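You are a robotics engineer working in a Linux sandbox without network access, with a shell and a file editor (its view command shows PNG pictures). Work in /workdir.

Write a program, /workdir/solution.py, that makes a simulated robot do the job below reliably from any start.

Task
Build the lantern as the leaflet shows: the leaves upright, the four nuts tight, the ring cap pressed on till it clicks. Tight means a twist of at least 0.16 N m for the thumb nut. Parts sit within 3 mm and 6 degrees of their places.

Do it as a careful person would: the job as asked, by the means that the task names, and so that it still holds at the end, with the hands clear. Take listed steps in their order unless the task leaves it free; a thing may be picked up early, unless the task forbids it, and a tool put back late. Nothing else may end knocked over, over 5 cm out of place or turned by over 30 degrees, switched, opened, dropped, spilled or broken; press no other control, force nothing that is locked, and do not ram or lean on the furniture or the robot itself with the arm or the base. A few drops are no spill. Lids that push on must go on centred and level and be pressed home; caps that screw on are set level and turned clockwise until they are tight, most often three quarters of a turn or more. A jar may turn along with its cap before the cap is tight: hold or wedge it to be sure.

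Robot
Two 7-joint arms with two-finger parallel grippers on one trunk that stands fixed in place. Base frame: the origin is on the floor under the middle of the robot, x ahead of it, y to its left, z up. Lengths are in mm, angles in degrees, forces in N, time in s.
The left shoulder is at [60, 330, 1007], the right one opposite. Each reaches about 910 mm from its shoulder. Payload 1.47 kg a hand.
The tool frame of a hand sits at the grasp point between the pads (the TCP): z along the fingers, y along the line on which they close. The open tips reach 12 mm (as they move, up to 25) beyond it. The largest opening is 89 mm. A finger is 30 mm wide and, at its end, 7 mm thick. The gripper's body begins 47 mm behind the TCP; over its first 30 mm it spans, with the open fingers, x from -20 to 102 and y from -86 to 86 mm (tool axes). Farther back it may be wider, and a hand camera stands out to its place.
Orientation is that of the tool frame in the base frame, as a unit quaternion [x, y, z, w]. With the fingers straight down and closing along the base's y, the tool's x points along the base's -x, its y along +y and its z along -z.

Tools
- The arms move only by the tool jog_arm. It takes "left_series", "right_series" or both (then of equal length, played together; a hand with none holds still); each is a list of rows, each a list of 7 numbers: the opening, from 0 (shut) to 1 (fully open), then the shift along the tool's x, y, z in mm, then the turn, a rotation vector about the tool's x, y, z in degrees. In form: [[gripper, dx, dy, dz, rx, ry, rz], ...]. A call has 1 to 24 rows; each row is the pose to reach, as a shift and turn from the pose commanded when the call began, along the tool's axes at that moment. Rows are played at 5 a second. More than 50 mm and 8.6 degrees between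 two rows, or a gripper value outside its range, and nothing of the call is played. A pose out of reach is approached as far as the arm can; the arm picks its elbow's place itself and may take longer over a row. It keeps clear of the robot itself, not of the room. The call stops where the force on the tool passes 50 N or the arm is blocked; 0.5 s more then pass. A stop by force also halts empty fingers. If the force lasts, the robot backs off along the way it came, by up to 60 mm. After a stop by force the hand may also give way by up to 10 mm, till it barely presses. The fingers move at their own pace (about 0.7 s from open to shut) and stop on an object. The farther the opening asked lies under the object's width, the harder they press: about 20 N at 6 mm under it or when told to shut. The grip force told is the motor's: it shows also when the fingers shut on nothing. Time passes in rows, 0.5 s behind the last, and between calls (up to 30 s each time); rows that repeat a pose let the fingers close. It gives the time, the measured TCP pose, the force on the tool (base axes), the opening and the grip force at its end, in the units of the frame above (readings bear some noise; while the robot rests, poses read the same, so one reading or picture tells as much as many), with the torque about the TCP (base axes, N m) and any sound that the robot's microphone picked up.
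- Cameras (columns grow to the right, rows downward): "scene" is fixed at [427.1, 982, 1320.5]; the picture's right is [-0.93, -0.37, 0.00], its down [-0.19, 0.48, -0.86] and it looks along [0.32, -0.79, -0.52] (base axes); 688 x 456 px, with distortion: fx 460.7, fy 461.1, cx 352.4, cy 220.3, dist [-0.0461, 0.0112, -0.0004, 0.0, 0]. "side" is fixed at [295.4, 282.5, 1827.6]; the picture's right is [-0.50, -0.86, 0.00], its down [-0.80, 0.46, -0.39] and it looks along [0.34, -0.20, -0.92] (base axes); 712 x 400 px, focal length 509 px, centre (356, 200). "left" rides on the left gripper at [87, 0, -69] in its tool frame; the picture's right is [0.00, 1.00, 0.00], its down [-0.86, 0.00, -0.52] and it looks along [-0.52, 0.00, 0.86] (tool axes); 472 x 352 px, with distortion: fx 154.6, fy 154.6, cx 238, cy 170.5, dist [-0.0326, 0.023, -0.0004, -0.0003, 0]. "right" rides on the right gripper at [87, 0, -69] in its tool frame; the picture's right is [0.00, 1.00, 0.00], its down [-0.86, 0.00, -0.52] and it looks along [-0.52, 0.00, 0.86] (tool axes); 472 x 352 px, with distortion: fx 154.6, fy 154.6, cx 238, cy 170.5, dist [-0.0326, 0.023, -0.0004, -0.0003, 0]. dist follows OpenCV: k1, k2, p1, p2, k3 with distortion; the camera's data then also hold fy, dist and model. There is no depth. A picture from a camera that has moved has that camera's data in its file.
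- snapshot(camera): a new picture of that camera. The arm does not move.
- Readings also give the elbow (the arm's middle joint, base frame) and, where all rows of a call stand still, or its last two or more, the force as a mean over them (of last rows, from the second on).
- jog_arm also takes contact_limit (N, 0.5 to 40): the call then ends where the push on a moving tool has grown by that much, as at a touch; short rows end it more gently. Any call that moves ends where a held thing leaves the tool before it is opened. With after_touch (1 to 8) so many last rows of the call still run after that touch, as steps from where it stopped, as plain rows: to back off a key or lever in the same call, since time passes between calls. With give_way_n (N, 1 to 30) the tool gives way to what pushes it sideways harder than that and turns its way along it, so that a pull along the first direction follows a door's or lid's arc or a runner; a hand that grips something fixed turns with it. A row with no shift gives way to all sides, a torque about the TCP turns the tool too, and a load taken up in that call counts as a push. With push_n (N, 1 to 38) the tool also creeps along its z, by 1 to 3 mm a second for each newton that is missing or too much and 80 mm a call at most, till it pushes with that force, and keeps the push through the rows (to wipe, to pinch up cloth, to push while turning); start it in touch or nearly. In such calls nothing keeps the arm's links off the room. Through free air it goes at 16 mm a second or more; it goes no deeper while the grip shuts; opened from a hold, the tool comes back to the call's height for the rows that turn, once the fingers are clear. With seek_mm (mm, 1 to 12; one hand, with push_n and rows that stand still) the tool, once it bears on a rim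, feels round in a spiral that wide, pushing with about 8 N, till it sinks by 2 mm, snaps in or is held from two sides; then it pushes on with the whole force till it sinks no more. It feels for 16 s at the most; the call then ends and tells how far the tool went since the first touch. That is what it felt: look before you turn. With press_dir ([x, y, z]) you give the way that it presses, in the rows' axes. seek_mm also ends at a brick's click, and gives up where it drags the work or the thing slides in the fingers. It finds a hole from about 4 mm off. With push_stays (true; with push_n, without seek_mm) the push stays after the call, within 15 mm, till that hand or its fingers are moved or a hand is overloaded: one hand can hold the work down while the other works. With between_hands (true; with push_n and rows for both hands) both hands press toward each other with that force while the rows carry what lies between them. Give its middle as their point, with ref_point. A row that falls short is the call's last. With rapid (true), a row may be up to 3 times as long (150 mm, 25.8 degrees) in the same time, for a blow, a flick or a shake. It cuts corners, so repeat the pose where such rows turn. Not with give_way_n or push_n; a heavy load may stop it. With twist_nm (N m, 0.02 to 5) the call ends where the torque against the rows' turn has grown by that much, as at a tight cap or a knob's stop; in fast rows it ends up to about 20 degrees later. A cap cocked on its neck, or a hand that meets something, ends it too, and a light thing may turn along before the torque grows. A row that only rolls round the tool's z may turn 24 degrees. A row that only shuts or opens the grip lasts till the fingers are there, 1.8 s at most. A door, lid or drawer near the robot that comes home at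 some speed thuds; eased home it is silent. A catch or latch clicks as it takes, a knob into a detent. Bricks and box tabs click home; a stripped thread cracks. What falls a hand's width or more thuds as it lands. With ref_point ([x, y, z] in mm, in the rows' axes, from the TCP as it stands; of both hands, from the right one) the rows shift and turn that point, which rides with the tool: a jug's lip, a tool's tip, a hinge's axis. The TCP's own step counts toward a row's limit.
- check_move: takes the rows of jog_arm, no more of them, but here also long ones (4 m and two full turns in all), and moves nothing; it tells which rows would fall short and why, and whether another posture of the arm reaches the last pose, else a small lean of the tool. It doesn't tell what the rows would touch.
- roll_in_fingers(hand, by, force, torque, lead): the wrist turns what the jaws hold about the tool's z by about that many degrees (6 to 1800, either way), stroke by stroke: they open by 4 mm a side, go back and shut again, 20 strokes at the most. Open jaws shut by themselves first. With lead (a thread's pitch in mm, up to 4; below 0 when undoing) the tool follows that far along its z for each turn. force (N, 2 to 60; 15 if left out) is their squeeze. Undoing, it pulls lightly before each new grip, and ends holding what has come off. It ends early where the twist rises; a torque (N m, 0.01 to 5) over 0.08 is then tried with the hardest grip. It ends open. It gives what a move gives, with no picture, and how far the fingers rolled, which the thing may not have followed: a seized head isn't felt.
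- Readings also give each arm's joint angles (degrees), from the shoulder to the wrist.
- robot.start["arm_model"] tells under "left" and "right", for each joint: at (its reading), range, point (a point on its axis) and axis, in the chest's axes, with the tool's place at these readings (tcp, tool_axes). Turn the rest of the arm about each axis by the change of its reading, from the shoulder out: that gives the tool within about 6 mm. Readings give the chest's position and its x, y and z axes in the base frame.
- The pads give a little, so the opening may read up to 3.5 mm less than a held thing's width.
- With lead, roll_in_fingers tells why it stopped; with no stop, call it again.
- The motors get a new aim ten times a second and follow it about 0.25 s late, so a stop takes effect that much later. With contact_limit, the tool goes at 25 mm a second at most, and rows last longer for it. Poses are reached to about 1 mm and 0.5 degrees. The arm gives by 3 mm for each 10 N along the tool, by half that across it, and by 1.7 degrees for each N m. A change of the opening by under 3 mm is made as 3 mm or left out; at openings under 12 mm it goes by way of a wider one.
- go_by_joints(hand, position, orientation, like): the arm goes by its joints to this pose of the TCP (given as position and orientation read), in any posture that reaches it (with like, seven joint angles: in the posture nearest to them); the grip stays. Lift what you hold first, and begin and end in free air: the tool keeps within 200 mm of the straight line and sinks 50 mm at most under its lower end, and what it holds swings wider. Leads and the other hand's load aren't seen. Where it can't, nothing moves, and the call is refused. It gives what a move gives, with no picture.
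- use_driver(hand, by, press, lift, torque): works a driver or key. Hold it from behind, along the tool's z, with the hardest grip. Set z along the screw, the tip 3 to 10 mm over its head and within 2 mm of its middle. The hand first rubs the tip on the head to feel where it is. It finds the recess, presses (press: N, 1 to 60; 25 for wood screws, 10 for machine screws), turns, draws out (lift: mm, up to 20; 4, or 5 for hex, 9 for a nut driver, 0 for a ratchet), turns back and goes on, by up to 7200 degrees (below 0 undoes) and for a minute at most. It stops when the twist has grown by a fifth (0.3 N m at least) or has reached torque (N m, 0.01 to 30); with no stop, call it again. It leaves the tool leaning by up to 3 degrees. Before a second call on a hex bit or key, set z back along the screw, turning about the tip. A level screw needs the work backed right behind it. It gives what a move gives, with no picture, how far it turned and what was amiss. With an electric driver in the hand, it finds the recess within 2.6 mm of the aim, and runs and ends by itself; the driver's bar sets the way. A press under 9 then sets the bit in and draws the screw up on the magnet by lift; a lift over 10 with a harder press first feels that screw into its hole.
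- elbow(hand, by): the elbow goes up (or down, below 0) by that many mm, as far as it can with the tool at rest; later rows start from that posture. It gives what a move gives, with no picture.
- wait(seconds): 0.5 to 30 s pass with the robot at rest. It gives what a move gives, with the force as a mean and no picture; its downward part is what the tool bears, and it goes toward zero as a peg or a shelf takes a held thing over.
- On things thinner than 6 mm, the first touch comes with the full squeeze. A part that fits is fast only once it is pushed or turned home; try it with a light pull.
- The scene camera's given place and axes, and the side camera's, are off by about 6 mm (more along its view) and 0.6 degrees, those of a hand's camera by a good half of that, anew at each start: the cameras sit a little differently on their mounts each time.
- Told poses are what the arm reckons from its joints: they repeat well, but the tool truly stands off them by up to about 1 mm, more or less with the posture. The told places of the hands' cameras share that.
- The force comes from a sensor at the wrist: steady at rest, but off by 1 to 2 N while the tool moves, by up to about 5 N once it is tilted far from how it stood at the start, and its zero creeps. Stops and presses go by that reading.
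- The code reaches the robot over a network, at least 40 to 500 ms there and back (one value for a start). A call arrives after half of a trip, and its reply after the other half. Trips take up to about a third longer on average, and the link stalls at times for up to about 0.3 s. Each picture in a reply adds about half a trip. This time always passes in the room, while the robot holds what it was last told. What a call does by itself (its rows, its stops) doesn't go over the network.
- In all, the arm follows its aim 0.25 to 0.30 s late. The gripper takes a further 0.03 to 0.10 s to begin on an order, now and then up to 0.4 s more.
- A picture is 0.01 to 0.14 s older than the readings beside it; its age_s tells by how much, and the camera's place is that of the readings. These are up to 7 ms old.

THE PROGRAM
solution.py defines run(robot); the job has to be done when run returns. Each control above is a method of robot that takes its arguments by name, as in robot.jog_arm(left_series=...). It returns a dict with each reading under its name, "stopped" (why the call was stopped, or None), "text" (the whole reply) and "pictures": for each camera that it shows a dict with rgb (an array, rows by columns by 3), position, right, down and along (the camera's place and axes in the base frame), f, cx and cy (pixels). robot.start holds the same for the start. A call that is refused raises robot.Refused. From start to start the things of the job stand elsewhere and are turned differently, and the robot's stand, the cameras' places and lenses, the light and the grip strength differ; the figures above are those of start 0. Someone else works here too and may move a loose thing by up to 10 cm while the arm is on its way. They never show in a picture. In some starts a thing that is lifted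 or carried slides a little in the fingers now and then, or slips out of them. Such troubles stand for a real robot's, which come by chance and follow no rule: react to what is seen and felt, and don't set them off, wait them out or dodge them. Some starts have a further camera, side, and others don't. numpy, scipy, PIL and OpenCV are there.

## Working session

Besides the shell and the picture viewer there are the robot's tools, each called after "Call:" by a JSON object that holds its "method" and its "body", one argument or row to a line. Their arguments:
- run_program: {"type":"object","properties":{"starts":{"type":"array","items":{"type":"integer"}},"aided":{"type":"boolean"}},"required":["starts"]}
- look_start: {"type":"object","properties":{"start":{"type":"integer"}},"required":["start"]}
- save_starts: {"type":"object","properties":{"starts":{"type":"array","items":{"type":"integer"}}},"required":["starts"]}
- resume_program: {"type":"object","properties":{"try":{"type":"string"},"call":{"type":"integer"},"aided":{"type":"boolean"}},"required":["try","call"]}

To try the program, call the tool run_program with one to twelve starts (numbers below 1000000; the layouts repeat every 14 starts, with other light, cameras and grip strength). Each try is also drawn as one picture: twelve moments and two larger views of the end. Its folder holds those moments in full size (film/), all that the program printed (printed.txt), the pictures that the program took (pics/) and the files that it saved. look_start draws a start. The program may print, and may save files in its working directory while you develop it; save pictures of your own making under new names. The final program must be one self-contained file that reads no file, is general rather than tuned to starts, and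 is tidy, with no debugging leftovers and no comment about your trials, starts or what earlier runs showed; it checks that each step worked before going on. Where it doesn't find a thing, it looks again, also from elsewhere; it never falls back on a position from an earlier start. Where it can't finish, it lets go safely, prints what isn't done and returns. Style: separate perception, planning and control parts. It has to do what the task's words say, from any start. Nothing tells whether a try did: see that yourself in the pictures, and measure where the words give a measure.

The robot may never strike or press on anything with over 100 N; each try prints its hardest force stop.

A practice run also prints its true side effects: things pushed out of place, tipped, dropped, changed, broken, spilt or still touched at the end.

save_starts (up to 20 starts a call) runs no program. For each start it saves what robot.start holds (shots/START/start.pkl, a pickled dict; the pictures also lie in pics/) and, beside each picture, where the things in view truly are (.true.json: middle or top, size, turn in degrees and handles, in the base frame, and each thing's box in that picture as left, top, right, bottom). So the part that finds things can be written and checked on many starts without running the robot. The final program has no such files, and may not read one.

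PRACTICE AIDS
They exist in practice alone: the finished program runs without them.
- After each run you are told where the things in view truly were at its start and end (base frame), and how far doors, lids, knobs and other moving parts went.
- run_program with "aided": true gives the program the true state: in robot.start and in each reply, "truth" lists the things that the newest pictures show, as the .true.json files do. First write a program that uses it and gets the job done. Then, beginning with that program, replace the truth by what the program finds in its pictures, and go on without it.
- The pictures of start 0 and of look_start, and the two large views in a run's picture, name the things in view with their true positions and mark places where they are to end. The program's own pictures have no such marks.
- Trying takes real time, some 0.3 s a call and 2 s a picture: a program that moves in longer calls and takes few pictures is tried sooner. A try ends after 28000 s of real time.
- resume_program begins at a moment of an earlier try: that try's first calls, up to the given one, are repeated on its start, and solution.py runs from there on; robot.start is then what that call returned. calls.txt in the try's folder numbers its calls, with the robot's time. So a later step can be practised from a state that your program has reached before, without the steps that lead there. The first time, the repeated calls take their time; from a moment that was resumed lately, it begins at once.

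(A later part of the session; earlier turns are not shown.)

```bash
cd /workdir && cat src/40_plan.py
```

```text
# ======================================================================================
# Planning: what the arms reach, and what they would touch
# ======================================================================================

WRIST_BACK, WRIST_ASIDE, FOREARM_RADIUS, ARM_SPAN = 247.0, 76.0, 63.0, 642.0
MOST_TWIST, ARMS_APART = 160.0, 140.0


def heading_of(T):
    return float(np.degrees(np.arctan2(T[0, 1], -T[1, 1])))


class Arm:
    """The joints of one arm, from the robot's own model."""

    def __init__(self, start, side):
        model = start["arm_model"][side]
        chest = pose(start["chest position"], np.array(start["chest axes"]).T)
        self.side, self.zero = side, np.array(model["at"])
        self.low, self.high = np.array(model["range"]).T
        self.points, self.axes = apply(chest, model["point"]), unit(np.array(model["axis"]) @ chest[:3, :3].T)
        self.tool = chest @ pose(model["tcp"], np.array(model["tool_axes"]).T)
        self.shoulder = self.points[0]
        self.park = tool_pose((420, 430 * np.sign(self.shoulder[1]), 1050), 0)

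    def forward(self, angles):
        """The tool's pose, and a point and the direction of each joint's axis."""
        T, points, axes = np.eye(4), [], []
        for point, axis, change in zip(self.points, self.axes, angles - self.zero):
            points.append(apply(T, point))
            axes.append(T[:3, :3] @ axis)
            R = turn(axis * change)
            T = T @ pose(point - R @ point, R)
        return T @ self.tool, np.array(points), np.array(axes)

    def posture(self, goal):
        """Joint angles for a pose with the elbow straight up and the last joint in mid-range."""
        sense = self.axes[0][2]
        angles = np.array([sense * self.bearing(goal), 15, 0, 100, 0, 55, -sense * self.twist(goal)])
        for _ in range(40):
            T, points, axes = self.forward(angles)
            miss = np.r_[(goal[:3, 3] - T[:3, 3]) / 300, np.radians(turn_vector(goal[:3, :3] @ T[:3, :3].T))]
            J = np.vstack([np.cross(axes, T[:3, 3] - points).T / 300, axes.T])
            J[:, 2] = 0
            step = J.T @ np.linalg.solve(J @ J.T + 1e-3 * np.eye(6), miss)
            angles = np.clip(angles + np.degrees(step) / max(1, np.abs(step).max() / 0.3), self.low + 2, self.high - 2)
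        return angles

    def range_to(self, points):
        return np.linalg.norm(np.asarray(points)[..., :2] - self.shoulder[:2], axis=-1)

    def bearing(self, T):
        return float(np.degrees(np.arctan2(T[1, 3] - self.shoulder[1], T[0, 3] - self.shoulder[0])))

    def twist(self, T):
        return wrap(heading_of(T) - self.bearing(T))

    def wrist(self, T):
        """Where the forearm ends: behind the tool, and off its axis toward the shoulder."""
        behind = T[:3, 3] - WRIST_BACK * T[:3, 2]
        inward = self.shoulder - behind
        return behind + WRIST_ASIDE * unit(inward - (inward @ T[:3, 2]) * T[:3, 2])

    def spare(self, T):
        """By how much the arm could stretch beyond this pose."""
        return ARM_SPAN - np.linalg.norm(self.wrist(T) - self.shoulder)

    def footprint(self, T):
        """Points along the arm as it is seen from above."""
        wrist = T[:3, 3] - WRIST_BACK * T[:3, 2]
        return np.vstack([np.linspace(self.shoulder, wrist, 12), np.linspace(wrist, T[:3, 3], 6),
                          apply(T, [HAND_CAMERA.centre])])[:, :2]

    def within_reach(self, T):
        while self.spare(T) < -0.5:
            T = shifted(T, self.spare(T) * direction(self.bearing(T)))
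        return T

    def blend(self, A, B, step=42.0, swing=8.0):
        """Poses after A on the straight way to B; the wrist never turns through the end of its range."""
        first, last = (self.bearing(T) + self.twist(T) for T in (A, B))
        lean_a, lean_b = turn((0, 0, -first)) @ A[:3, :3], turn((0, 0, -last)) @ B[:3, :3]
        change = turn_vector(lean_a.T @ lean_b)
        n = int(np.ceil(max(1, distance(A, B) / step, (abs(last - first) + np.linalg.norm(change)) / swing)))
        return [pose(A[:3, 3] + s * (B[:3, 3] - A[:3, 3]), turn((0, 0, first + s * (last - first))) @ lean_a @ turn(s * change))
                for s in np.arange(1, n + 1) / n]


class Space:
    """The things that stand on the table, and the arms with their tools at `stances`, as obstacles to a hand."""

    def __init__(self, things, table, stances):
        self.table, self.footprints = table, {arm: arm.footprint(T) for arm, T in stances.items()}
        self.points = np.vstack([apply(thing.pose, thing.shape.skin) for thing in things] or [np.zeros((0, 3))])

    def clearance(self, arm, T, opening, load=None):
        """The least gap to the hand, its forearm and a load, which is a shape and its pose in the tool frame."""
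        solids = gripper_solids(opening) + [HAND_CAMERA, Box((0, 0, -WRIST_BACK), (55, 55, 50))]
        corners = apply(T, np.vstack([solid.hull() for solid in solids]))
        gaps = [self.table.leaflet_gap(corners).min(), corners[:, 2].min() - TABLE + 20]
        points = self.points[self.points[:, 2] > corners[:, 2].min() - 60]
        local = apply(inverse(T), points)
        local = local[(np.abs(local[:, :2]) < 140).all(1)]
        gaps += [solid.gap(local).min(initial=40) for solid in solids]
        wrist = arm.wrist(T)
        forearm = unit(arm.shoulder - wrist)
        nearest = wrist + np.clip((points - wrist) @ forearm, 0, 400)[:, None] * forearm
        gaps.append(np.linalg.norm(points - nearest, axis=1).min(initial=200) - FOREARM_RADIUS)
        own = arm.footprint(T)
        gaps += [np.linalg.norm(own[:, None] - theirs, axis=2).min() - ARMS_APART
                 for other, theirs in self.footprints.items() if other is not arm]
        if load:
            shape, where = load[0], T @ load[1]
            local = apply(inverse(where), self.points)
            local = local[np.linalg.norm(local, axis=1) < np.hypot(shape.radius, shape.height) + 40]
            gaps += [solid.gap(local).min(initial=40) for solid in shape.solids]
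            gaps.append(self.table.leaflet_gap(apply(where, shape.hull)).min())
        return min(gaps)

    def route(self, arm, A, B, opening, load=None, berths=(20,)):
        """A way from A over the things to B, as two lists of poses: till over B, and down to it. Or None.
        Away from its ends it gives the things the first of these berths that it can."""
        hanging = np.vstack([[0, 0, 25]] + ([apply(load[1], load[0].hull)] if load else []))
        drop = max(-(hanging @ T[2, :3]).min() for T in (A, B))
        ends = [(T[:2, 3], min(self.clearance(arm, T, opening, load) - 2, 0)) for T in (A, B)]
        margin = lambda T: min(gap + 0.2 * np.linalg.norm(T[:2, 3] - xy) for xy, gap in ends)
        for berth, height in itertools.product(berths, (200, 245, 290, 150, 100) if load else (190, 240, 290)):
            z = max(TABLE + height + drop, A[2, 3], B[2, 3])
            corners = [A, raised(A, z - A[2, 3]), raised(B, z - B[2, 3]), B]
            up, across, down = ([arm.within_reach(T) for T in arm.blend(P, Q, 25)] for P, Q in zip(corners, corners[1:]))
            if all(self.clearance(arm, T, opening, load) >= min(berth, margin(T)) for T in up + across + down):
                return up + across, down[:-1] + [B]
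        return None


# ======================================================================================
# Planning: grips, and who carries what
# ======================================================================================

class Grip:
    """How a kind of part is taken: across what width, between which heights over its foot, from which sides,
    how much wider the fingers open, and how far it is lifted before it goes anywhere."""

    def __init__(self, width, tip_height, top, heading_step, play, lift):
        self.width, self.tip_height, self.top = width, tip_height, top
        self.headings, self.opening, self.lift = range(0, 360, heading_step), width + play, lift
        self.depth = top - tip_height

    def tool(self, heading, tilt):
        """The tool's pose in the part's frame. The line of contact passes through the middle of the pads."""
        T, sine = tool_pose((0, 0, 0), heading, tilt), np.sin(np.radians(tilt))
        aside = np.clip(0.5 * min(self.depth, 35) * sine, -10, 10)
        tip = (self.tip_height + (15 - abs(aside)) * abs(sine)) * UP
        return shifted(T, tip + aside * T[:3, 0] - tip_reach(self.width) * T[:3, 2])


GRIPS = {
    "base": Grip(6, 130, ROD_TOP, 15, 24, 6),
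    "dish": Grip(54, 7.5, 20, 15, 18, 25),
    "candle": Grip(42, 38, 70, 15, 22, 25),
    "post": Grip(24, 89, POST_HEIGHT, 90, 16, 28),
    "pane": Grip(3, 85, PANE_HEIGHT, 180, 19, 28),
    "roof": Grip(36, 35, CHIMNEY_TOP, 15, 24, 25),
    "nut": Grip(23, 3.5, NUT_HEIGHT, 15, 19, 25),
    "cap": Grip(48, 2.0, 9, 36, 22, 25),
}
TILTS = (0, 6, -6, 12, -12, 18, 24, 30, 36, 42, 48)


class Fitting:
    """How a kind of part goes on: how high over its seat it meets the lantern, from how high it is brought down,
    by what steps it may be turned there, with which tilts of the hand, how far off its seat it is sure to bear
    on the entry (along and across the pads), up to what height it counts as seated, and how high it rests
    before it is screwed or pressed home."""

    def __init__(self, entry, rise, symmetry, tilts=TILTS, aside=None, play=2.5, rests_at=0.0):
        self.entry, self.rise, self.symmetry, self.tilts = entry, rise, symmetry, tilts
        self.aside, self.play, self.rests_at = aside, play, rests_at


FITTINGS = {
    "dish": Fitting(POCKET, 165, 15, (0,), (0, 5)),
    "candle": Fitting(16, 160, 15, (0,), (0, 5), play=8),
    "post": Fitting(ROD_TOP - POST_FOOT, ROD_TOP - POST_FOOT + 16, 360, aside=(6.5, 6.5)),
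    "pane": Fitting(ROOF_FOOT - BASE_THICK, ROD_TOP - BASE_THICK + 8, 180, aside=(0, 7), play=8),
    "roof": Fitting(ROD_TOP - ROOF_FOOT, ROD_TOP - ROOF_FOOT + 24, 90, aside=(0, 9)),
    "nut": Fitting(ROD_TOP - ROOF_FOOT - ROOF_THICK, 24, 15, (0,), (0, 5), rests_at=RESTS_AT["nut"]),
    "cap": Fitting(STUD_TOP - CHIMNEY_TOP, 30, 90, (0, 6, 12), rests_at=RESTS_AT["cap"]),
}
ON_THE_TABLE = Fitting(0, 45, 15, play=40)
IN_THE_RACK = Fitting(RACK_THICK - RACK_FLOOR, 50, 180, play=5)
AWKWARD = 42.0


class Carry:
    """A plan: `arm` takes `part` with the tool at `hold` in the part's frame and brings it to `goal`."""

    def __init__(self, cost, arm, part, hold, goal):
        self.cost, self.arm, self.part, self.hold, self.goal = cost, arm, part, hold, goal


def look_height(part):
    """How far over its grip the hand stops for a last look at a part."""
    return part.shape.height - GRIPS[part.kind].tip_height + 20


def hover_height(part, fitting):
    """How far over its seat a carried part comes to a halt: so high that no slide in the fingers lets it strike."""
    return max(fitting.rise, fitting.entry + GRIPS[part.kind].depth)


def visit_cost(arm, space, T, opening, rise):
    """How awkward it is to come down to the pose T from `rise` above it; infinite if it can't be done."""
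    spare, twist = min(arm.spare(T), arm.spare(raised(T, rise))), abs(arm.twist(T))
    if spare < 0 or twist > MOST_TWIST:
        return np.inf
    gap, climb = np.inf, max(rise, TABLE + ROD_TOP - T[2, 3])
    for height in np.linspace(0, climb, int(climb / 40) + 2):
        gap = min(gap, space.clearance(arm, arm.within_reach(raised(T, height)), opening))
        if gap < 2:
            return np.inf
    return 0.4 * max(30 - spare, 0) + 0.02 * max(150 - spare, 0) + 0.03 * twist + 1.5 * max(15 - gap, 0)


class Planner:
    """Plans the carrying of one part; it remembers what each way of taking and of putting it costs."""

    def __init__(self, arms, space, part):
        self.arms, self.space, self.part, self.grip, self.costs = arms, space, part, GRIPS[part.kind], {}

    def cost(self, arm, where, heading, tilt, rise):
        key = (arm, where.tobytes(), heading % 360, tilt)
        if key not in self.costs:
            self.costs[key] = visit_cost(arm, self.space, where @ self.grip.tool(heading, tilt), self.grip.opening, rise)
        return self.costs[key]

    def carry(self, goal, fitting):
        """The best way to bring the part to `goal`, or None."""
        part, grip, options = self.part, self.grip, []
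        for tilt, arm in itertools.product(fitting.tilts, self.arms):
            if options and min(option.cost for option in options) < 0.5 * abs(tilt) + 4:
                break
            for heading in grip.headings:
                take = self.cost(arm, part.pose, heading, tilt, look_height(part)) + 0.5 * abs(tilt)
                for yaw in range(0, 360, fitting.symmetry) if take < np.inf else ():
                    cost = take + self.cost(arm, goal, heading + yaw, tilt, fitting.rise)
                    if cost < np.inf:
                        options.append(Carry(cost, arm, part, grip.tool(heading, tilt), goal @ upright(0, 0, 0, yaw)))
        for option in sorted(options, key=lambda option: option.cost)[:12]:
            lifted = raised(part.pose @ option.hold, grip.lift)
            hovering = option.arm.within_reach(raised(option.goal @ option.hold, hover_height(part, fitting)))
            if self.space.route(option.arm, lifted, hovering, grip.width, (part.shape, inverse(option.hold))):
                return option
        return None


def pair_up(planners, goals, fitting):
    """Share the parts out among the goals. Gives the pair to begin with, as two indices, and its plan or None."""
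    plans = [[planner.carry(goal, fitting) for goal in goals] for planner in planners]
    costs = np.array([[plan.cost if plan else 1e3 for plan in row] for row in plans])
    i, j = min(zip(*linear_sum_assignment(costs)), key=lambda pair: costs[pair])
    return i, j, plans[i][j]


def free_spots(arms, space, part, near, keep_out=None):
    """Places on the table where a part is easy to take again, those close to `near` first."""
    spots = np.array([(x, y, TABLE) for x in range(480, 800, 15) for y in range(-660, 760, 15)], float)
    radius, ranges = part.shape.radius, np.min([arm.range_to(spots) for arm in arms], 0)
    good = (space.table.inside(spots) > radius + 20) & (space.table.leaflet_gap(spots) > radius + 50) & (ranges < 685)
    if keep_out:
        good &= keep_out(spots) > radius + 8
    room = np.full(len(spots), 100.0)
    for above, margin in ((0, 18), (45, 40)):
        points = space.points[space.points[:, 2] >= TABLE + above, :2]
        if len(points):
            room = np.minimum(room, KDTree(points).query(spots[:, :2])[0] - radius - margin)
    cost = np.linalg.norm(spots[:, :2] - near, axis=1) + 8 * np.maximum(30 - room, 0)
    chosen = []
    for spot in spots[good & (room > 0)][cost[good & (room > 0)].argsort()]:
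        if all(np.linalg.norm(spot - other) > 40 for other in chosen):
            chosen.append(spot)
    return [pose(spot) for spot in chosen]


def plan_relay(planner, goal, fitting, direct):
    """A plan to set a part down where it can be taken anew and brought to `goal`.
    None if there is none, or if the `direct` plan is about as good."""
    if direct and direct.cost < AWKWARD:
        return None
    options, kind = [], planner.part.kind
    for spot in free_spots(planner.arms, planner.space, planner.part, goal[:2, 3])[:25] if kind != "pane" else ():
        first = planner.carry(spot, ON_THE_TABLE)
        second = first and Planner(planner.arms, planner.space, Part(kind, first.goal)).carry(goal, fitting)
        if second and (not direct or second.cost + 0.3 * first.cost < direct.cost - 12):
            options.append((first.cost + second.cost, first))
        if len(options) == 4:
            break
    return min(options, key=lambda option: option[0])[1] if options else None


def plan_aside(planner, keep_out):
    """A plan to set a part down nearby, where `keep_out` leaves room, or None."""
    spots = free_spots(planner.arms, planner.space, planner.part, planner.part.xy, keep_out)
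    plans = itertools.islice(filter(None, (planner.carry(spot, ON_THE_TABLE) for spot in spots)), 3)
    return min(plans, key=lambda plan: plan.cost, default=None)


def plan_set_down(arm, space, load, near):
    """Poses on the table where an arm can stand the part that it holds, the handiest first."""
    hold, opening = inverse(load.pose), GRIPS[load.kind].opening
    for spot in free_spots([arm], space, load, near):
        goals = [spot @ upright(0, 0, 0, yaw) for yaw in range(0, 360, 30)]
        costs = [visit_cost(arm, space, goal @ hold, opening, look_height(load)) for goal in goals]
        if min(costs) < AWKWARD:
            yield goals[np.argmin(costs)]


# ======================================================================================
# Planning: where to look from
# ======================================================================================

# Position, heading and tilt of the tool for the views of the whole table.
SURVEY = {
    "right": [(540, -400, 970, -25, 25), (640, -330, 960, 45, 10), (720, -180, 970, 10, 30),
              (600, -130, 960, -50, 10), (540, -20, 970, 30, 25)],
    "left": [(540, 590, 970, 25, 25), (640, 450, 960, -45, 10), (700, 300, 970, -10, 25),
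             (600, 220, 960, 50, 10), (680, 80, 970, -25, 30)],
}


def survey_poses(arm, top, variant):
    """Views of the table from over the height `top`; each variant takes them from somewhat elsewhere."""
    dx, dy, swing = ((0, 0, 0), (-40, -70, 20), (-20, 70, -20))[variant % 3]
    return [arm.within_reach(tool_pose((x + dx, y + dy, max(z, top + 60)), heading + swing, tilt))
            for x, y, z, heading, tilt in SURVEY[arm.side]]


def lookout(mount, target, azimuth, aside, above):
    """The tool's pose for a look at `target` from that side, with the target well clear of the fingers."""
    T = tool_pose((0, 0, 0), azimuth + 180, np.degrees(np.arctan2(aside, above)))
    return shifted(T, target + aside * direction(azimuth) + above * UP - (T @ mount)[:3, 3])


def lookouts(arm, mount, space, target, asides):
    """Triples of (azimuth, distance aside, tool pose) for the looks at `target` that an arm can take."""
    for azimuth, aside in itertools.product(range(0, 360, 15), asides):
        T = lookout(mount, target, azimuth, aside, max(0.7 * aside, TABLE + 310 - target[2]))
        wrist = T[:3, 3] - WRIST_BACK * T[:3, 2]
        if (arm.spare(T) > 15 and abs(arm.twist(T)) < 80 and wrist[0] > 230 and arm.range_to(wrist) > 280
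                and space.clearance(arm, T, FULL_OPENING) > 15):
            yield azimuth, aside, T


# ======================================================================================
# Planning: where the base should stand
# ======================================================================================

TRAILER_LENGTHS = (130.0, 200.0)
PLATE = Box((0, 0, 0), (77, 77, 1e4))
SMALL = ("dish", "candle", "nut", "cap")


def towed(start, rod, end, length, share=1.0):
    """Pose of the base after its rod (a point in its frame) is drawn that share of the straight way to `end`."""
    first = apply(start, rod)
    way = (end - first) * (1, 1, 0)
    behind = np.degrees(np.arctan2(-way[1], -way[0]))
    angle = np.radians(wrap(yaw_of(start) + np.degrees(np.arctan2(-rod[1], -rod[0])) - behind))
    swing = 2 * np.arctan(np.tan(angle / 2) * np.exp(-share * np.linalg.norm(way) / length)) - angle
    return pose(first + share * way, turn((0, 0, np.degrees(swing))) @ start[:3, :3]) @ pose(-rod)


def site_cost(site, arms, suppliers, table):
    """How awkward the lantern is to build with its base at `site`; infinite if it can't be done.
    `suppliers` names the arm that reaches the posts and the one that reaches the panes."""
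    def tilt(arm, seat, period):
        T = site @ seat
        use = np.cos(np.radians(wrap(yaw_of(T) - arm.bearing(T), period)))
        return max(arm.range_to(T[:3, 3]) - 645, 0) / (4.3 * max(use, 0.05))

    overhang = -table.inside(apply(site, PLATE.hull())).min()
    rods = np.array([(site @ seat)[:3, 3] for seat in SEATS["nut"]])
    farthest = np.min([arm.range_to(rods) for arm in arms], 0).max()
    tilts = [min(tilt(arm, seat, 90) + 30 * (arm is not suppliers["post"]) for arm in arms) for seat in SEATS["post"]]
    pane_tilts = [tilt(suppliers["pane"], seat, 180) for seat in SEATS["pane"]]
    if overhang > 35 or farthest > 687 or max(pane_tilts) > 36:
        return np.inf
    tilts += pane_tilts
    return max(overhang + 15, 0) + 0.5 * max(farthest - 640, 0) + 2 * max(farthest - 675, 0) + 0.25 * sum(tilts) + 0.5 * max(tilts)


class Tow:
    """A plan to draw the base by one rod to `end`, and the room that this takes."""

    def __init__(self, start, rod, end):
        self.rod, self.end = rod, end
        self.sites = [towed(start, rod, end, length) for length in TRAILER_LENGTHS]
        self.lane = [towed(start, rod, end, length, share) for length in TRAILER_LENGTHS for share in np.linspace(0.15, 1, 6)]

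    @staticmethod
    def gap(poses, points):
        return np.min([PLATE.gap(apply(inverse(T), points)) for T in poses], 0)

    def room(self, points):
        """How far points keep from where the base passes and from where the hands will work."""
        return np.minimum(self.gap(self.lane, points) - 15, self.gap(self.sites, points) - 45)

    def in_the_way(self, parts):
        return [part for part in parts if self.room(part.pose[None, :3, 3])[0] < part.shape.radius]


def plan_tows(base, arms, suppliers, fixed, loose):
    """Ways to draw the base to a good site, the best first. `fixed` is the space of all that stays."""
    options, low = [], fixed.points[fixed.points[:, 2] < TABLE + 30]
    for seat in SEATS["nut"]:
        rod = seat[:3, 3] * (1, 1, 0)
        first, leading = apply(base.pose, rod), unit(base.pose[:3, :3] @ rod)
        for x, y in itertools.product(range(480, 700, 15), range(-150, 280, 15)):
            end = np.array([x, y, TABLE])
            if unit(end - first) @ leading < 0.3:
                continue
            sites = [towed(base.pose, rod, end, length) for length in TRAILER_LENGTHS]
            cost = max(site_cost(site, arms, suppliers, fixed.table) for site in sites)
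            if cost < np.inf:
                tow = Tow(base.pose, rod, end)
                lane_gap, site_gap = (tow.gap(poses, low).min(initial=99) for poses in (tow.lane, tow.sites))
                if lane_gap > 10:
                    cost += 10 * len(tow.in_the_way(loose)) + max(30 - lane_gap, 0) + 0.5 * max(45 - site_gap, 0)
                    options.append((cost + 10 * (1 - unit(end - first) @ leading), tow))
    return sorted(options, key=lambda option: option[0])


def plan_rod_grip(arms, space, base, tow):
    """The arm and the tool's pose in the base's frame for a tow, or None."""
    grip, options = GRIPS["base"], []
    way = tow.end - apply(base.pose, tow.rod)
    for arm, tilt, heading in itertools.product(arms, TILTS, grip.headings):
        hold = pose(tow.rod) @ grip.tool(heading, tilt)
        T = base.pose @ hold
        cost = 0.5 * abs(tilt) + visit_cost(arm, space, T, grip.opening, look_height(base))
        if cost < np.inf and arm.spare(raised(shifted(T, way), 60)) > 10:
            options.append((cost + 0.05 * abs(arm.twist(shifted(T, way))), arm, hold))
    return min(options, key=lambda option: option[0])[1:] if options else None
```

```bash
cd /workdir && cat src/50_control.py src/70_job.py
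```

```text
# ======================================================================================
# Control: one hand
# ======================================================================================

class Trouble(Exception):
    """A step didn't go as planned."""


class Hand:
    """Moves one arm, and keeps its last readings, the pose that it was last told and what it holds."""

    def __init__(self, robot, side):
        self.robot, self.side, self.arm, self.camera = robot, side, Arm(robot.start, side), Camera(side)
        self.heard_snap = False
        self.read(robot.start)
        self.aim, self.opening, self.load, self.taken_from = self.at, FULL_OPENING, None, None
        self.mount = inverse(self.at) @ told_pose(robot.start["pictures"][side])

    def read(self, reply):
        reading = lambda name: np.array(reply[f"{self.side}_{name}"])
        self.at = pose(reading("position"), Rotation.from_quat(reading("orientation")).as_matrix())
        self.force, self.moment, self.width = reading("contact_force"), reading("moment"), float(reading("grip_width"))
        self.joints = reading("joint angles")
        self.heard_snap |= any(line.startswith("heard") and ("snap" in line or "click" in line)
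                               for line in reply["text"].splitlines())
        self.reply = reply  # dev
        return reply

    def holds(self, width):
        return max(width - 4.5, width / 2) < self.width < width + 3.5

    def take_up(self, part, hold):
        """From now on the part counts as held, with the tool at the pose `hold` in its frame."""
        self.load, self.taken_from = part, part.pose
        part.pose, part.hand = inverse(hold), self.side

    def unload(self):
        """From now on the load counts as standing where it is."""
        if self.load:
            self.load.pose, self.load.hand, self.load = self.at @ self.load.pose, None, None

    def play(self, poses, **options):
        """Go through the poses; gives the last reply, whose "stopped" tells if that ended early."""
        for first in range(0, len(poses), 24):
            batch, back = poses[first:first + 24], inverse(self.aim)
            rows = [[min(self.opening / FULL_OPENING, 1.0), *(back @ T)[:3, 3].tolist(), *turn_vector(back @ T).tolist()]
                    for T in batch]
            reply = self.read(self.robot.jog_arm(**{self.side + "_series": rows}, **options))
            self.aim = self.nearest_on_way(batch) if reply["stopped"] else batch[-1]
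            if self.load and self.width < GRIPS[self.load.kind].width / 2:
                show(self, 'LOST')  # dev
                raise Trouble(f"the {self.load.kind} has left the fingers")
            if reply["stopped"]:
                show(self, '  stopped')  # dev
                break
        return reply

    def steps(self, goals, step):
        poses = [self.aim]
        for goal in goals:
            poses += self.arm.blend(poses[-1], goal, step)
        return poses[1:]

    def nearest_on_way(self, goals):
        """After a stop the arm is told the pose on its way that it has got to."""
        return min(self.steps(goals, 0.3), key=lambda T: distance(T, self.at) + 0.5 * angle_between(T, self.at))

    def move(self, *goals, step=42.0):
        """Go through free air and come to rest."""
        reply = self.play(self.steps(goals, step) + [goals[-1]])
        if distance(self.at, self.aim) > 2: show(self, '  off')  # dev
        if reply["stopped"] or distance(self.at, goals[-1]) > 10:
            show(self, 'move failed')  # dev
            self.aim = self.at
            raise Trouble(f"the {self.side} hand didn't get where it was sent ({reply['stopped']})")

    def trim(self):
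        """At rest in free air, the hand stands where it was told: forget what error has crept into the aim."""
        if distance(self.at, self.aim) > 0.7:
            self.aim = pose(self.at[:3, 3], self.aim[:3, :3])

    def ease(self, *goals):
        """Go slowly through what should be free air, and back off from a touch."""
        start = self.aim
        reply = self.play(self.steps(goals, 5.0) + [goals[-1]], contact_limit=5.0)
        if reply["stopped"] or distance(self.at, goals[-1]) > 8:
            self.move(start, step=15)
            raise Trouble(f"the {self.side} hand met something on its way")
        self.trim()

    def press(self, goal):
        """Aim at a pose close by, and rest there till the force reads steady."""
        return self.play(self.steps([goal], 2.0) + [goal, goal])

    def set_fingers(self, opening):
        self.opening = opening
        self.play([self.aim])

    def refresh(self):
        self.read(self.robot.wait(seconds=0.5))

    def swing_to(self, goal):
        """Go by the joints, into the posture that all other moves start from."""
        self.read(self.robot.go_by_joints(hand=self.side, position=goal[:3, 3].tolist(),
                                          orientation=Rotation.from_matrix(goal[:3, :3]).as_quat().tolist(),
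                                          like=self.arm.posture(goal).tolist()))
        self.aim = self.at

    def roll(self, angle, torque):
        """Screw on what the fingers are round. Tells how far they rolled and whether the torque was reached."""
        reply = self.read(self.robot.roll_in_fingers(hand=self.side, by=angle, force=15, torque=torque, lead=THREAD_PITCH))
        self.aim, self.opening = self.at, self.width
        show(self, '  roll')  # dev
        if reply["stopped"] and "twist" not in reply["stopped"]:
            raise Trouble(f"the nut doesn't turn as it should ({reply['stopped']})")
        return reply["fingers rolled"], "torque asked" in (reply["stopped"] or "")

    def unwind(self):
        """Bring the last joint back to mid-range, the way round that it came."""
        twist = -self.arm.axes[0][2] * self.joints[6]
        count = int(abs(twist) / 20) + 1
        self.play([self.aim @ upright(0, 0, 0, twist * k / count) for k in range(1, count + 1)])


# ======================================================================================
# Control: both hands in the scene
# ======================================================================================

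class Rig:
    """Takes the hands to places among the things, and takes pictures from there."""

    def __init__(self, robot, scene):
        self.robot, self.scene, self.surveys = robot, scene, 0
        self.hands = [Hand(robot, side) for side in ("right", "left")]
        self.arms = [hand.arm for hand in self.hands]

    def other(self, hand):
        return self.hands[1 - self.hands.index(hand)]

    def space(self, *without):
        things = [thing for thing in self.scene.things() if not thing.hand and thing not in without]
        return Space(things, self.scene.table, {hand.arm: hand.aim for hand in self.hands})

    def planning_space(self, *without):
        """The space as it is for a hand that works while the other is parked."""
        things = [thing for thing in self.scene.things() if thing not in without]
        return Space(things, self.scene.table, {arm: arm.park for arm in self.arms})

    def route(self, hand, goal, berths=(20,)):
        load = hand.load and (hand.load.shape, hand.load.pose)
        return self.space().route(hand.arm, hand.aim, goal, hand.width if load else hand.opening, load, berths)

    def travel(self, hand, goal):
        route = self.route(hand, goal, (20, 10, 2))
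        if not route:
            raise Trouble(f"there is no free way for the {hand.side} hand")
        hand.move(*route[0])
        hand.trim()
        if distance(hand.aim, goal) > 4:
            hand.ease(*route[1])

    def park(self, hand):
        if distance(hand.aim, hand.arm.park) > 3:
            self.travel(hand, hand.arm.park)
            hand.swing_to(hand.arm.park)

    def park_both(self):
        for hand in self.hands:
            self.park(hand)

    def go_alone(self, hand, goal):
        self.park(self.other(hand))
        self.travel(hand, goal)

    def look(self, hand):
        reply = self.robot.snapshot(camera=hand.side)
        picture = reply["pictures"][hand.side]
        tools = {each.side: each.at for each in self.hands}
        tools[hand.side] = told_pose(picture) @ inverse(hand.mount)
        view = View(hand.camera, picture, tools, {each.side: each.width for each in self.hands})
        view.reply = reply  # dev
        return view

    def survey(self):
        """Views of the whole table, from both hands; they end parked."""
        views = []
        self.park_both()
        for hand in self.hands:
            hand.opening = FULL_OPENING
            for T in survey_poses(hand.arm, self.scene.top(), self.surveys):
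                hand.move(T)
                views.append(self.look(hand))
            hand.move(hand.arm.park)
            hand.swing_to(hand.arm.park)
        self.surveys += 1
        return views

    def look_round(self, target, count, hands, asides=(130, 190, 260)):
        """Views of a place from sides that lie as far apart as these hands can get."""
        views, azimuths = [], []
        space = self.space() if len(hands) == 1 else self.planning_space()
        options = [(hand, *option) for hand in hands for option in lookouts(hand.arm, hand.mount, space, target, asides)]
        while options and len(views) < count:
            spread = lambda azimuth: min([abs(wrap(azimuth - used)) for used in azimuths] or [abs(wrap(azimuth - 180))])
            hand, azimuth, _, T = options.pop(np.argmax([min(spread(option[1]), 110) - 0.3 * option[2] for option in options]))
            if len(hands) > 1:
                self.park(self.other(hand))
            if self.route(hand, T):
                self.travel(hand, T)
                views.append(self.look(hand))
                azimuths.append(azimuth)
        return views

    def post_watcher(self, holder, target, elsewhere=False):
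        """Bring the other hand to where it sees the holder's load from the side, or past the fingers if
        they cover that side; if asked, to `elsewhere` than it is. Gives that hand, or None."""
        watcher, facing = self.other(holder), heading_of(holder.aim)
        best_sine = 0.6 if GRIPS[holder.load.kind].tip_height < 10 else 0.95
        merit = lambda azimuth, aside, _: -abs(abs(np.sin(np.radians(azimuth - facing))) - best_sine) - aside / 300
        options = lookouts(watcher.arm, watcher.mount, self.space(), target, (200, 240, 280, 330))
        options = [option for option in options if not elsewhere or distance(option[2], watcher.aim) > 80]
        for azimuth, aside, T in sorted(options, key=lambda option: -merit(*option))[:6]:
            if self.route(watcher, T):
                log('  watcher', azimuth, aside, 'facing %.0f' % facing)  # dev
                self.travel(watcher, T)
                return watcher
        log('  NO WATCHER')  # dev
        return None


# ======================================================================================
# The job
# ======================================================================================

ATTEMPTS = 6
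WORTH_A_TOW = 20.0
CLEAR_LEAD = 0.5


class Job:
    """The leaflet's steps, each tried anew after a fresh look if it fails."""

    def __init__(self, robot):
        self.robot, self.scene = robot, Scene()
        self.rig = Rig(robot, self.scene)
        self.handling = Handling(self.rig)
        self.survey, self.studied, self.lost_at = [], set(), None

    def build(self):
        for hand in self.rig.hands:
            hand.swing_to(hand.arm.park)
        self.persist(self.bring_base_in)
        while self.scene.next_kind():
            self.persist(self.fit_one, self.scene.next_kind())
        self.rig.park_both()

    def persist(self, step, *arguments):
        for attempts_left in reversed(range(ATTEMPTS)):
            try:
                checkpoint(self, step.__name__, arguments)  # dev
                if not self.survey:
                    self.take_stock()
                return step(*arguments)
            except (Trouble, self.robot.Refused) as trouble:
                log('TROUBLE', repr(trouble))  # dev
                self.survey = []
                if not attempts_left:
                    raise

    def take_stock(self):
        """Find the lantern and all parts that are still needed, looking from elsewhere while one is lacking."""
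        self.clear_hands()
        scene, views = self.scene, []
        for _ in range(3):
            views += self.rig.survey()
            scene.update(views)
            if scene.lantern and not any(scene.lacking(kind) for kind in SEATS):
                break
            if self.lost_at is not None:
                views += self.rig.look_round(self.lost_at, 3, self.rig.hands)
                self.lost_at = None
        if not scene.lantern:
            raise Trouble("the base isn't to be found")
        self.survey, self.lost_at = views, None
        log('STOCK', 'base', p6(scene.lantern.pose), {k: scene.lacking(k) for k in SEATS if scene.lacking(k)}, 't', self.rig.hands[1].reply['t'])  # dev
        stock_log(self, views)  # dev

    def study(self, parts):
        """Take a closer look at the first of these posts or panes and at those beside it: where just they stand,
        and where the grooves are."""
        parts = [part for part in parts if distance(part.pose, parts[0].pose) < 200]
        middle, scenery = np.array([*np.mean([part.xy for part in parts], 0), TABLE + 70]), self.scene.things()
        views = list(self.survey)
        for count in (3, 5):
            views += self.rig.look_round(middle, count, self.rig.hands)
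            fit(views, {part: FREEDOM[part.kind] for part in parts}, scenery, (2, 1.5), {view: ARM_SLACK for view in views})
            leads = [orient_post(views, part, scenery) for part in parts if part.kind == "post"]
            log('  leads', np.array(leads))  # dev
            if min(leads, default=1) > CLEAR_LEAD:
                break
        self.studied.update(parts)

    def bring_base_in(self):
        """Draw the base to where the hands reach all of its seats, unless it stands there already."""
        scene, arms = self.scene, self.rig.arms
        for tows_made in range(4):
            racked = {kind: [part.pose[:3, 3] for part in scene.supply(kind) or [scene.lantern]] for kind in RACKED}
            suppliers = {kind: min(arms, key=lambda arm: arm.range_to(racked[kind]).max()) for kind in RACKED}
            small = [part for part in scene.loose if part.kind in SMALL]
            now = site_cost(scene.lantern.pose, arms, suppliers, scene.table)
            tows = plan_tows(scene.lantern, arms, suppliers, self.rig.planning_space(scene.lantern, *small), small)
            log('SITE', now, 'best', tows and tows[0][0], len(tows))  # dev
            if now < np.inf and (tows_made or not tows or now < tows[0][0] + WORTH_A_TOW):
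                return
            grips = ((tow, plan_rod_grip(arms, self.rig.planning_space(), scene.lantern, tow)) for _, tow in tows[:40])
            tow, grip = next((pair for pair in grips if pair[1]), (None, None))
            if not tow:
                break
            for part in tow.in_the_way(small):
                plan = plan_aside(Planner(arms, self.rig.planning_space(part), part), tow.room)
                if not plan:
                    raise Trouble(f"there is no room to put the {part.kind} aside")
                self.handling.carry(plan)
            self.handling.tow(*grip, tow)
            self.take_stock()
        raise Trouble("the base can't be brought within reach")

    def fit_one(self, kind):
        """Mount one more part of a kind, by way of a spot on the table if one grip won't do."""
        scene, fitting = self.scene, FITTINGS[kind]
        if not scene.open_seats[kind]:
            return
        if not scene.supply(kind):
            raise Trouble(f"no {kind} is to be found")
        for part in scene.supply(kind):
            if scene.seat_under(part) is not None:
                return self.handling.finish(part, scene.seat_under(part))
        while kind in RACKED and not self.studied.issuperset(scene.supply(kind)):
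            self.study([part for part in scene.supply(kind) if part not in self.studied])
        for relays_made in range(3):
            planners = [Planner(self.rig.arms, self.rig.planning_space(part), part) for part in scene.supply(kind)]
            goals = [scene.lantern.pose @ seat for seat in scene.open_seats[kind]]
            i, j, plan = pair_up(planners, goals, fitting)
            relay = None if plan and relays_made else plan_relay(planners[i], goals[j], fitting, plan)
            if relay:
                self.handling.carry(relay)
            elif plan:
                return self.handling.mount(plan)
        raise Trouble(f"there is no way to bring the {kind} to its place")

    def clear_hands(self):
        """Put back what is still held, and park both hands."""
        for hand in self.rig.hands:
            hand.refresh()
            if hand.load and hand.width < GRIPS[hand.load.kind].width / 2:
                self.scene.loose.remove(hand.load)
                hand.load, self.lost_at = None, np.array([*hand.at[:2, 3], TABLE + 20])
        for hand in self.rig.hands:
            if hand.load:
                self.handling.put_back(hand)
        self.rig.park_both()

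    def withdraw(self):
        """Get the hands empty and clear when the job can't go on. Tells whether they are."""
        for attempt in range(3):
            try:
                for hand in self.rig.hands:
                    if hand.load and attempt:
                        self.handling.abandon(hand)
                self.clear_hands()
                return True
            except (Trouble, self.robot.Refused):
                continue
        return False

    def left_to_do(self):
        return ", ".join(f"{len(seats)} x {kind}" for kind, seats in self.scene.open_seats.items() if seats) or "nothing"


def run(robot):
    job = Job(robot)
    try:
        job.build()
        print("The lantern is built.")
    except (Trouble, robot.Refused) as trouble:
        print(f"Stopped: {trouble}. Not mounted: {job.left_to_do()}.")
        if not job.withdraw():
            print("The hands aren't clear of the table.")
```

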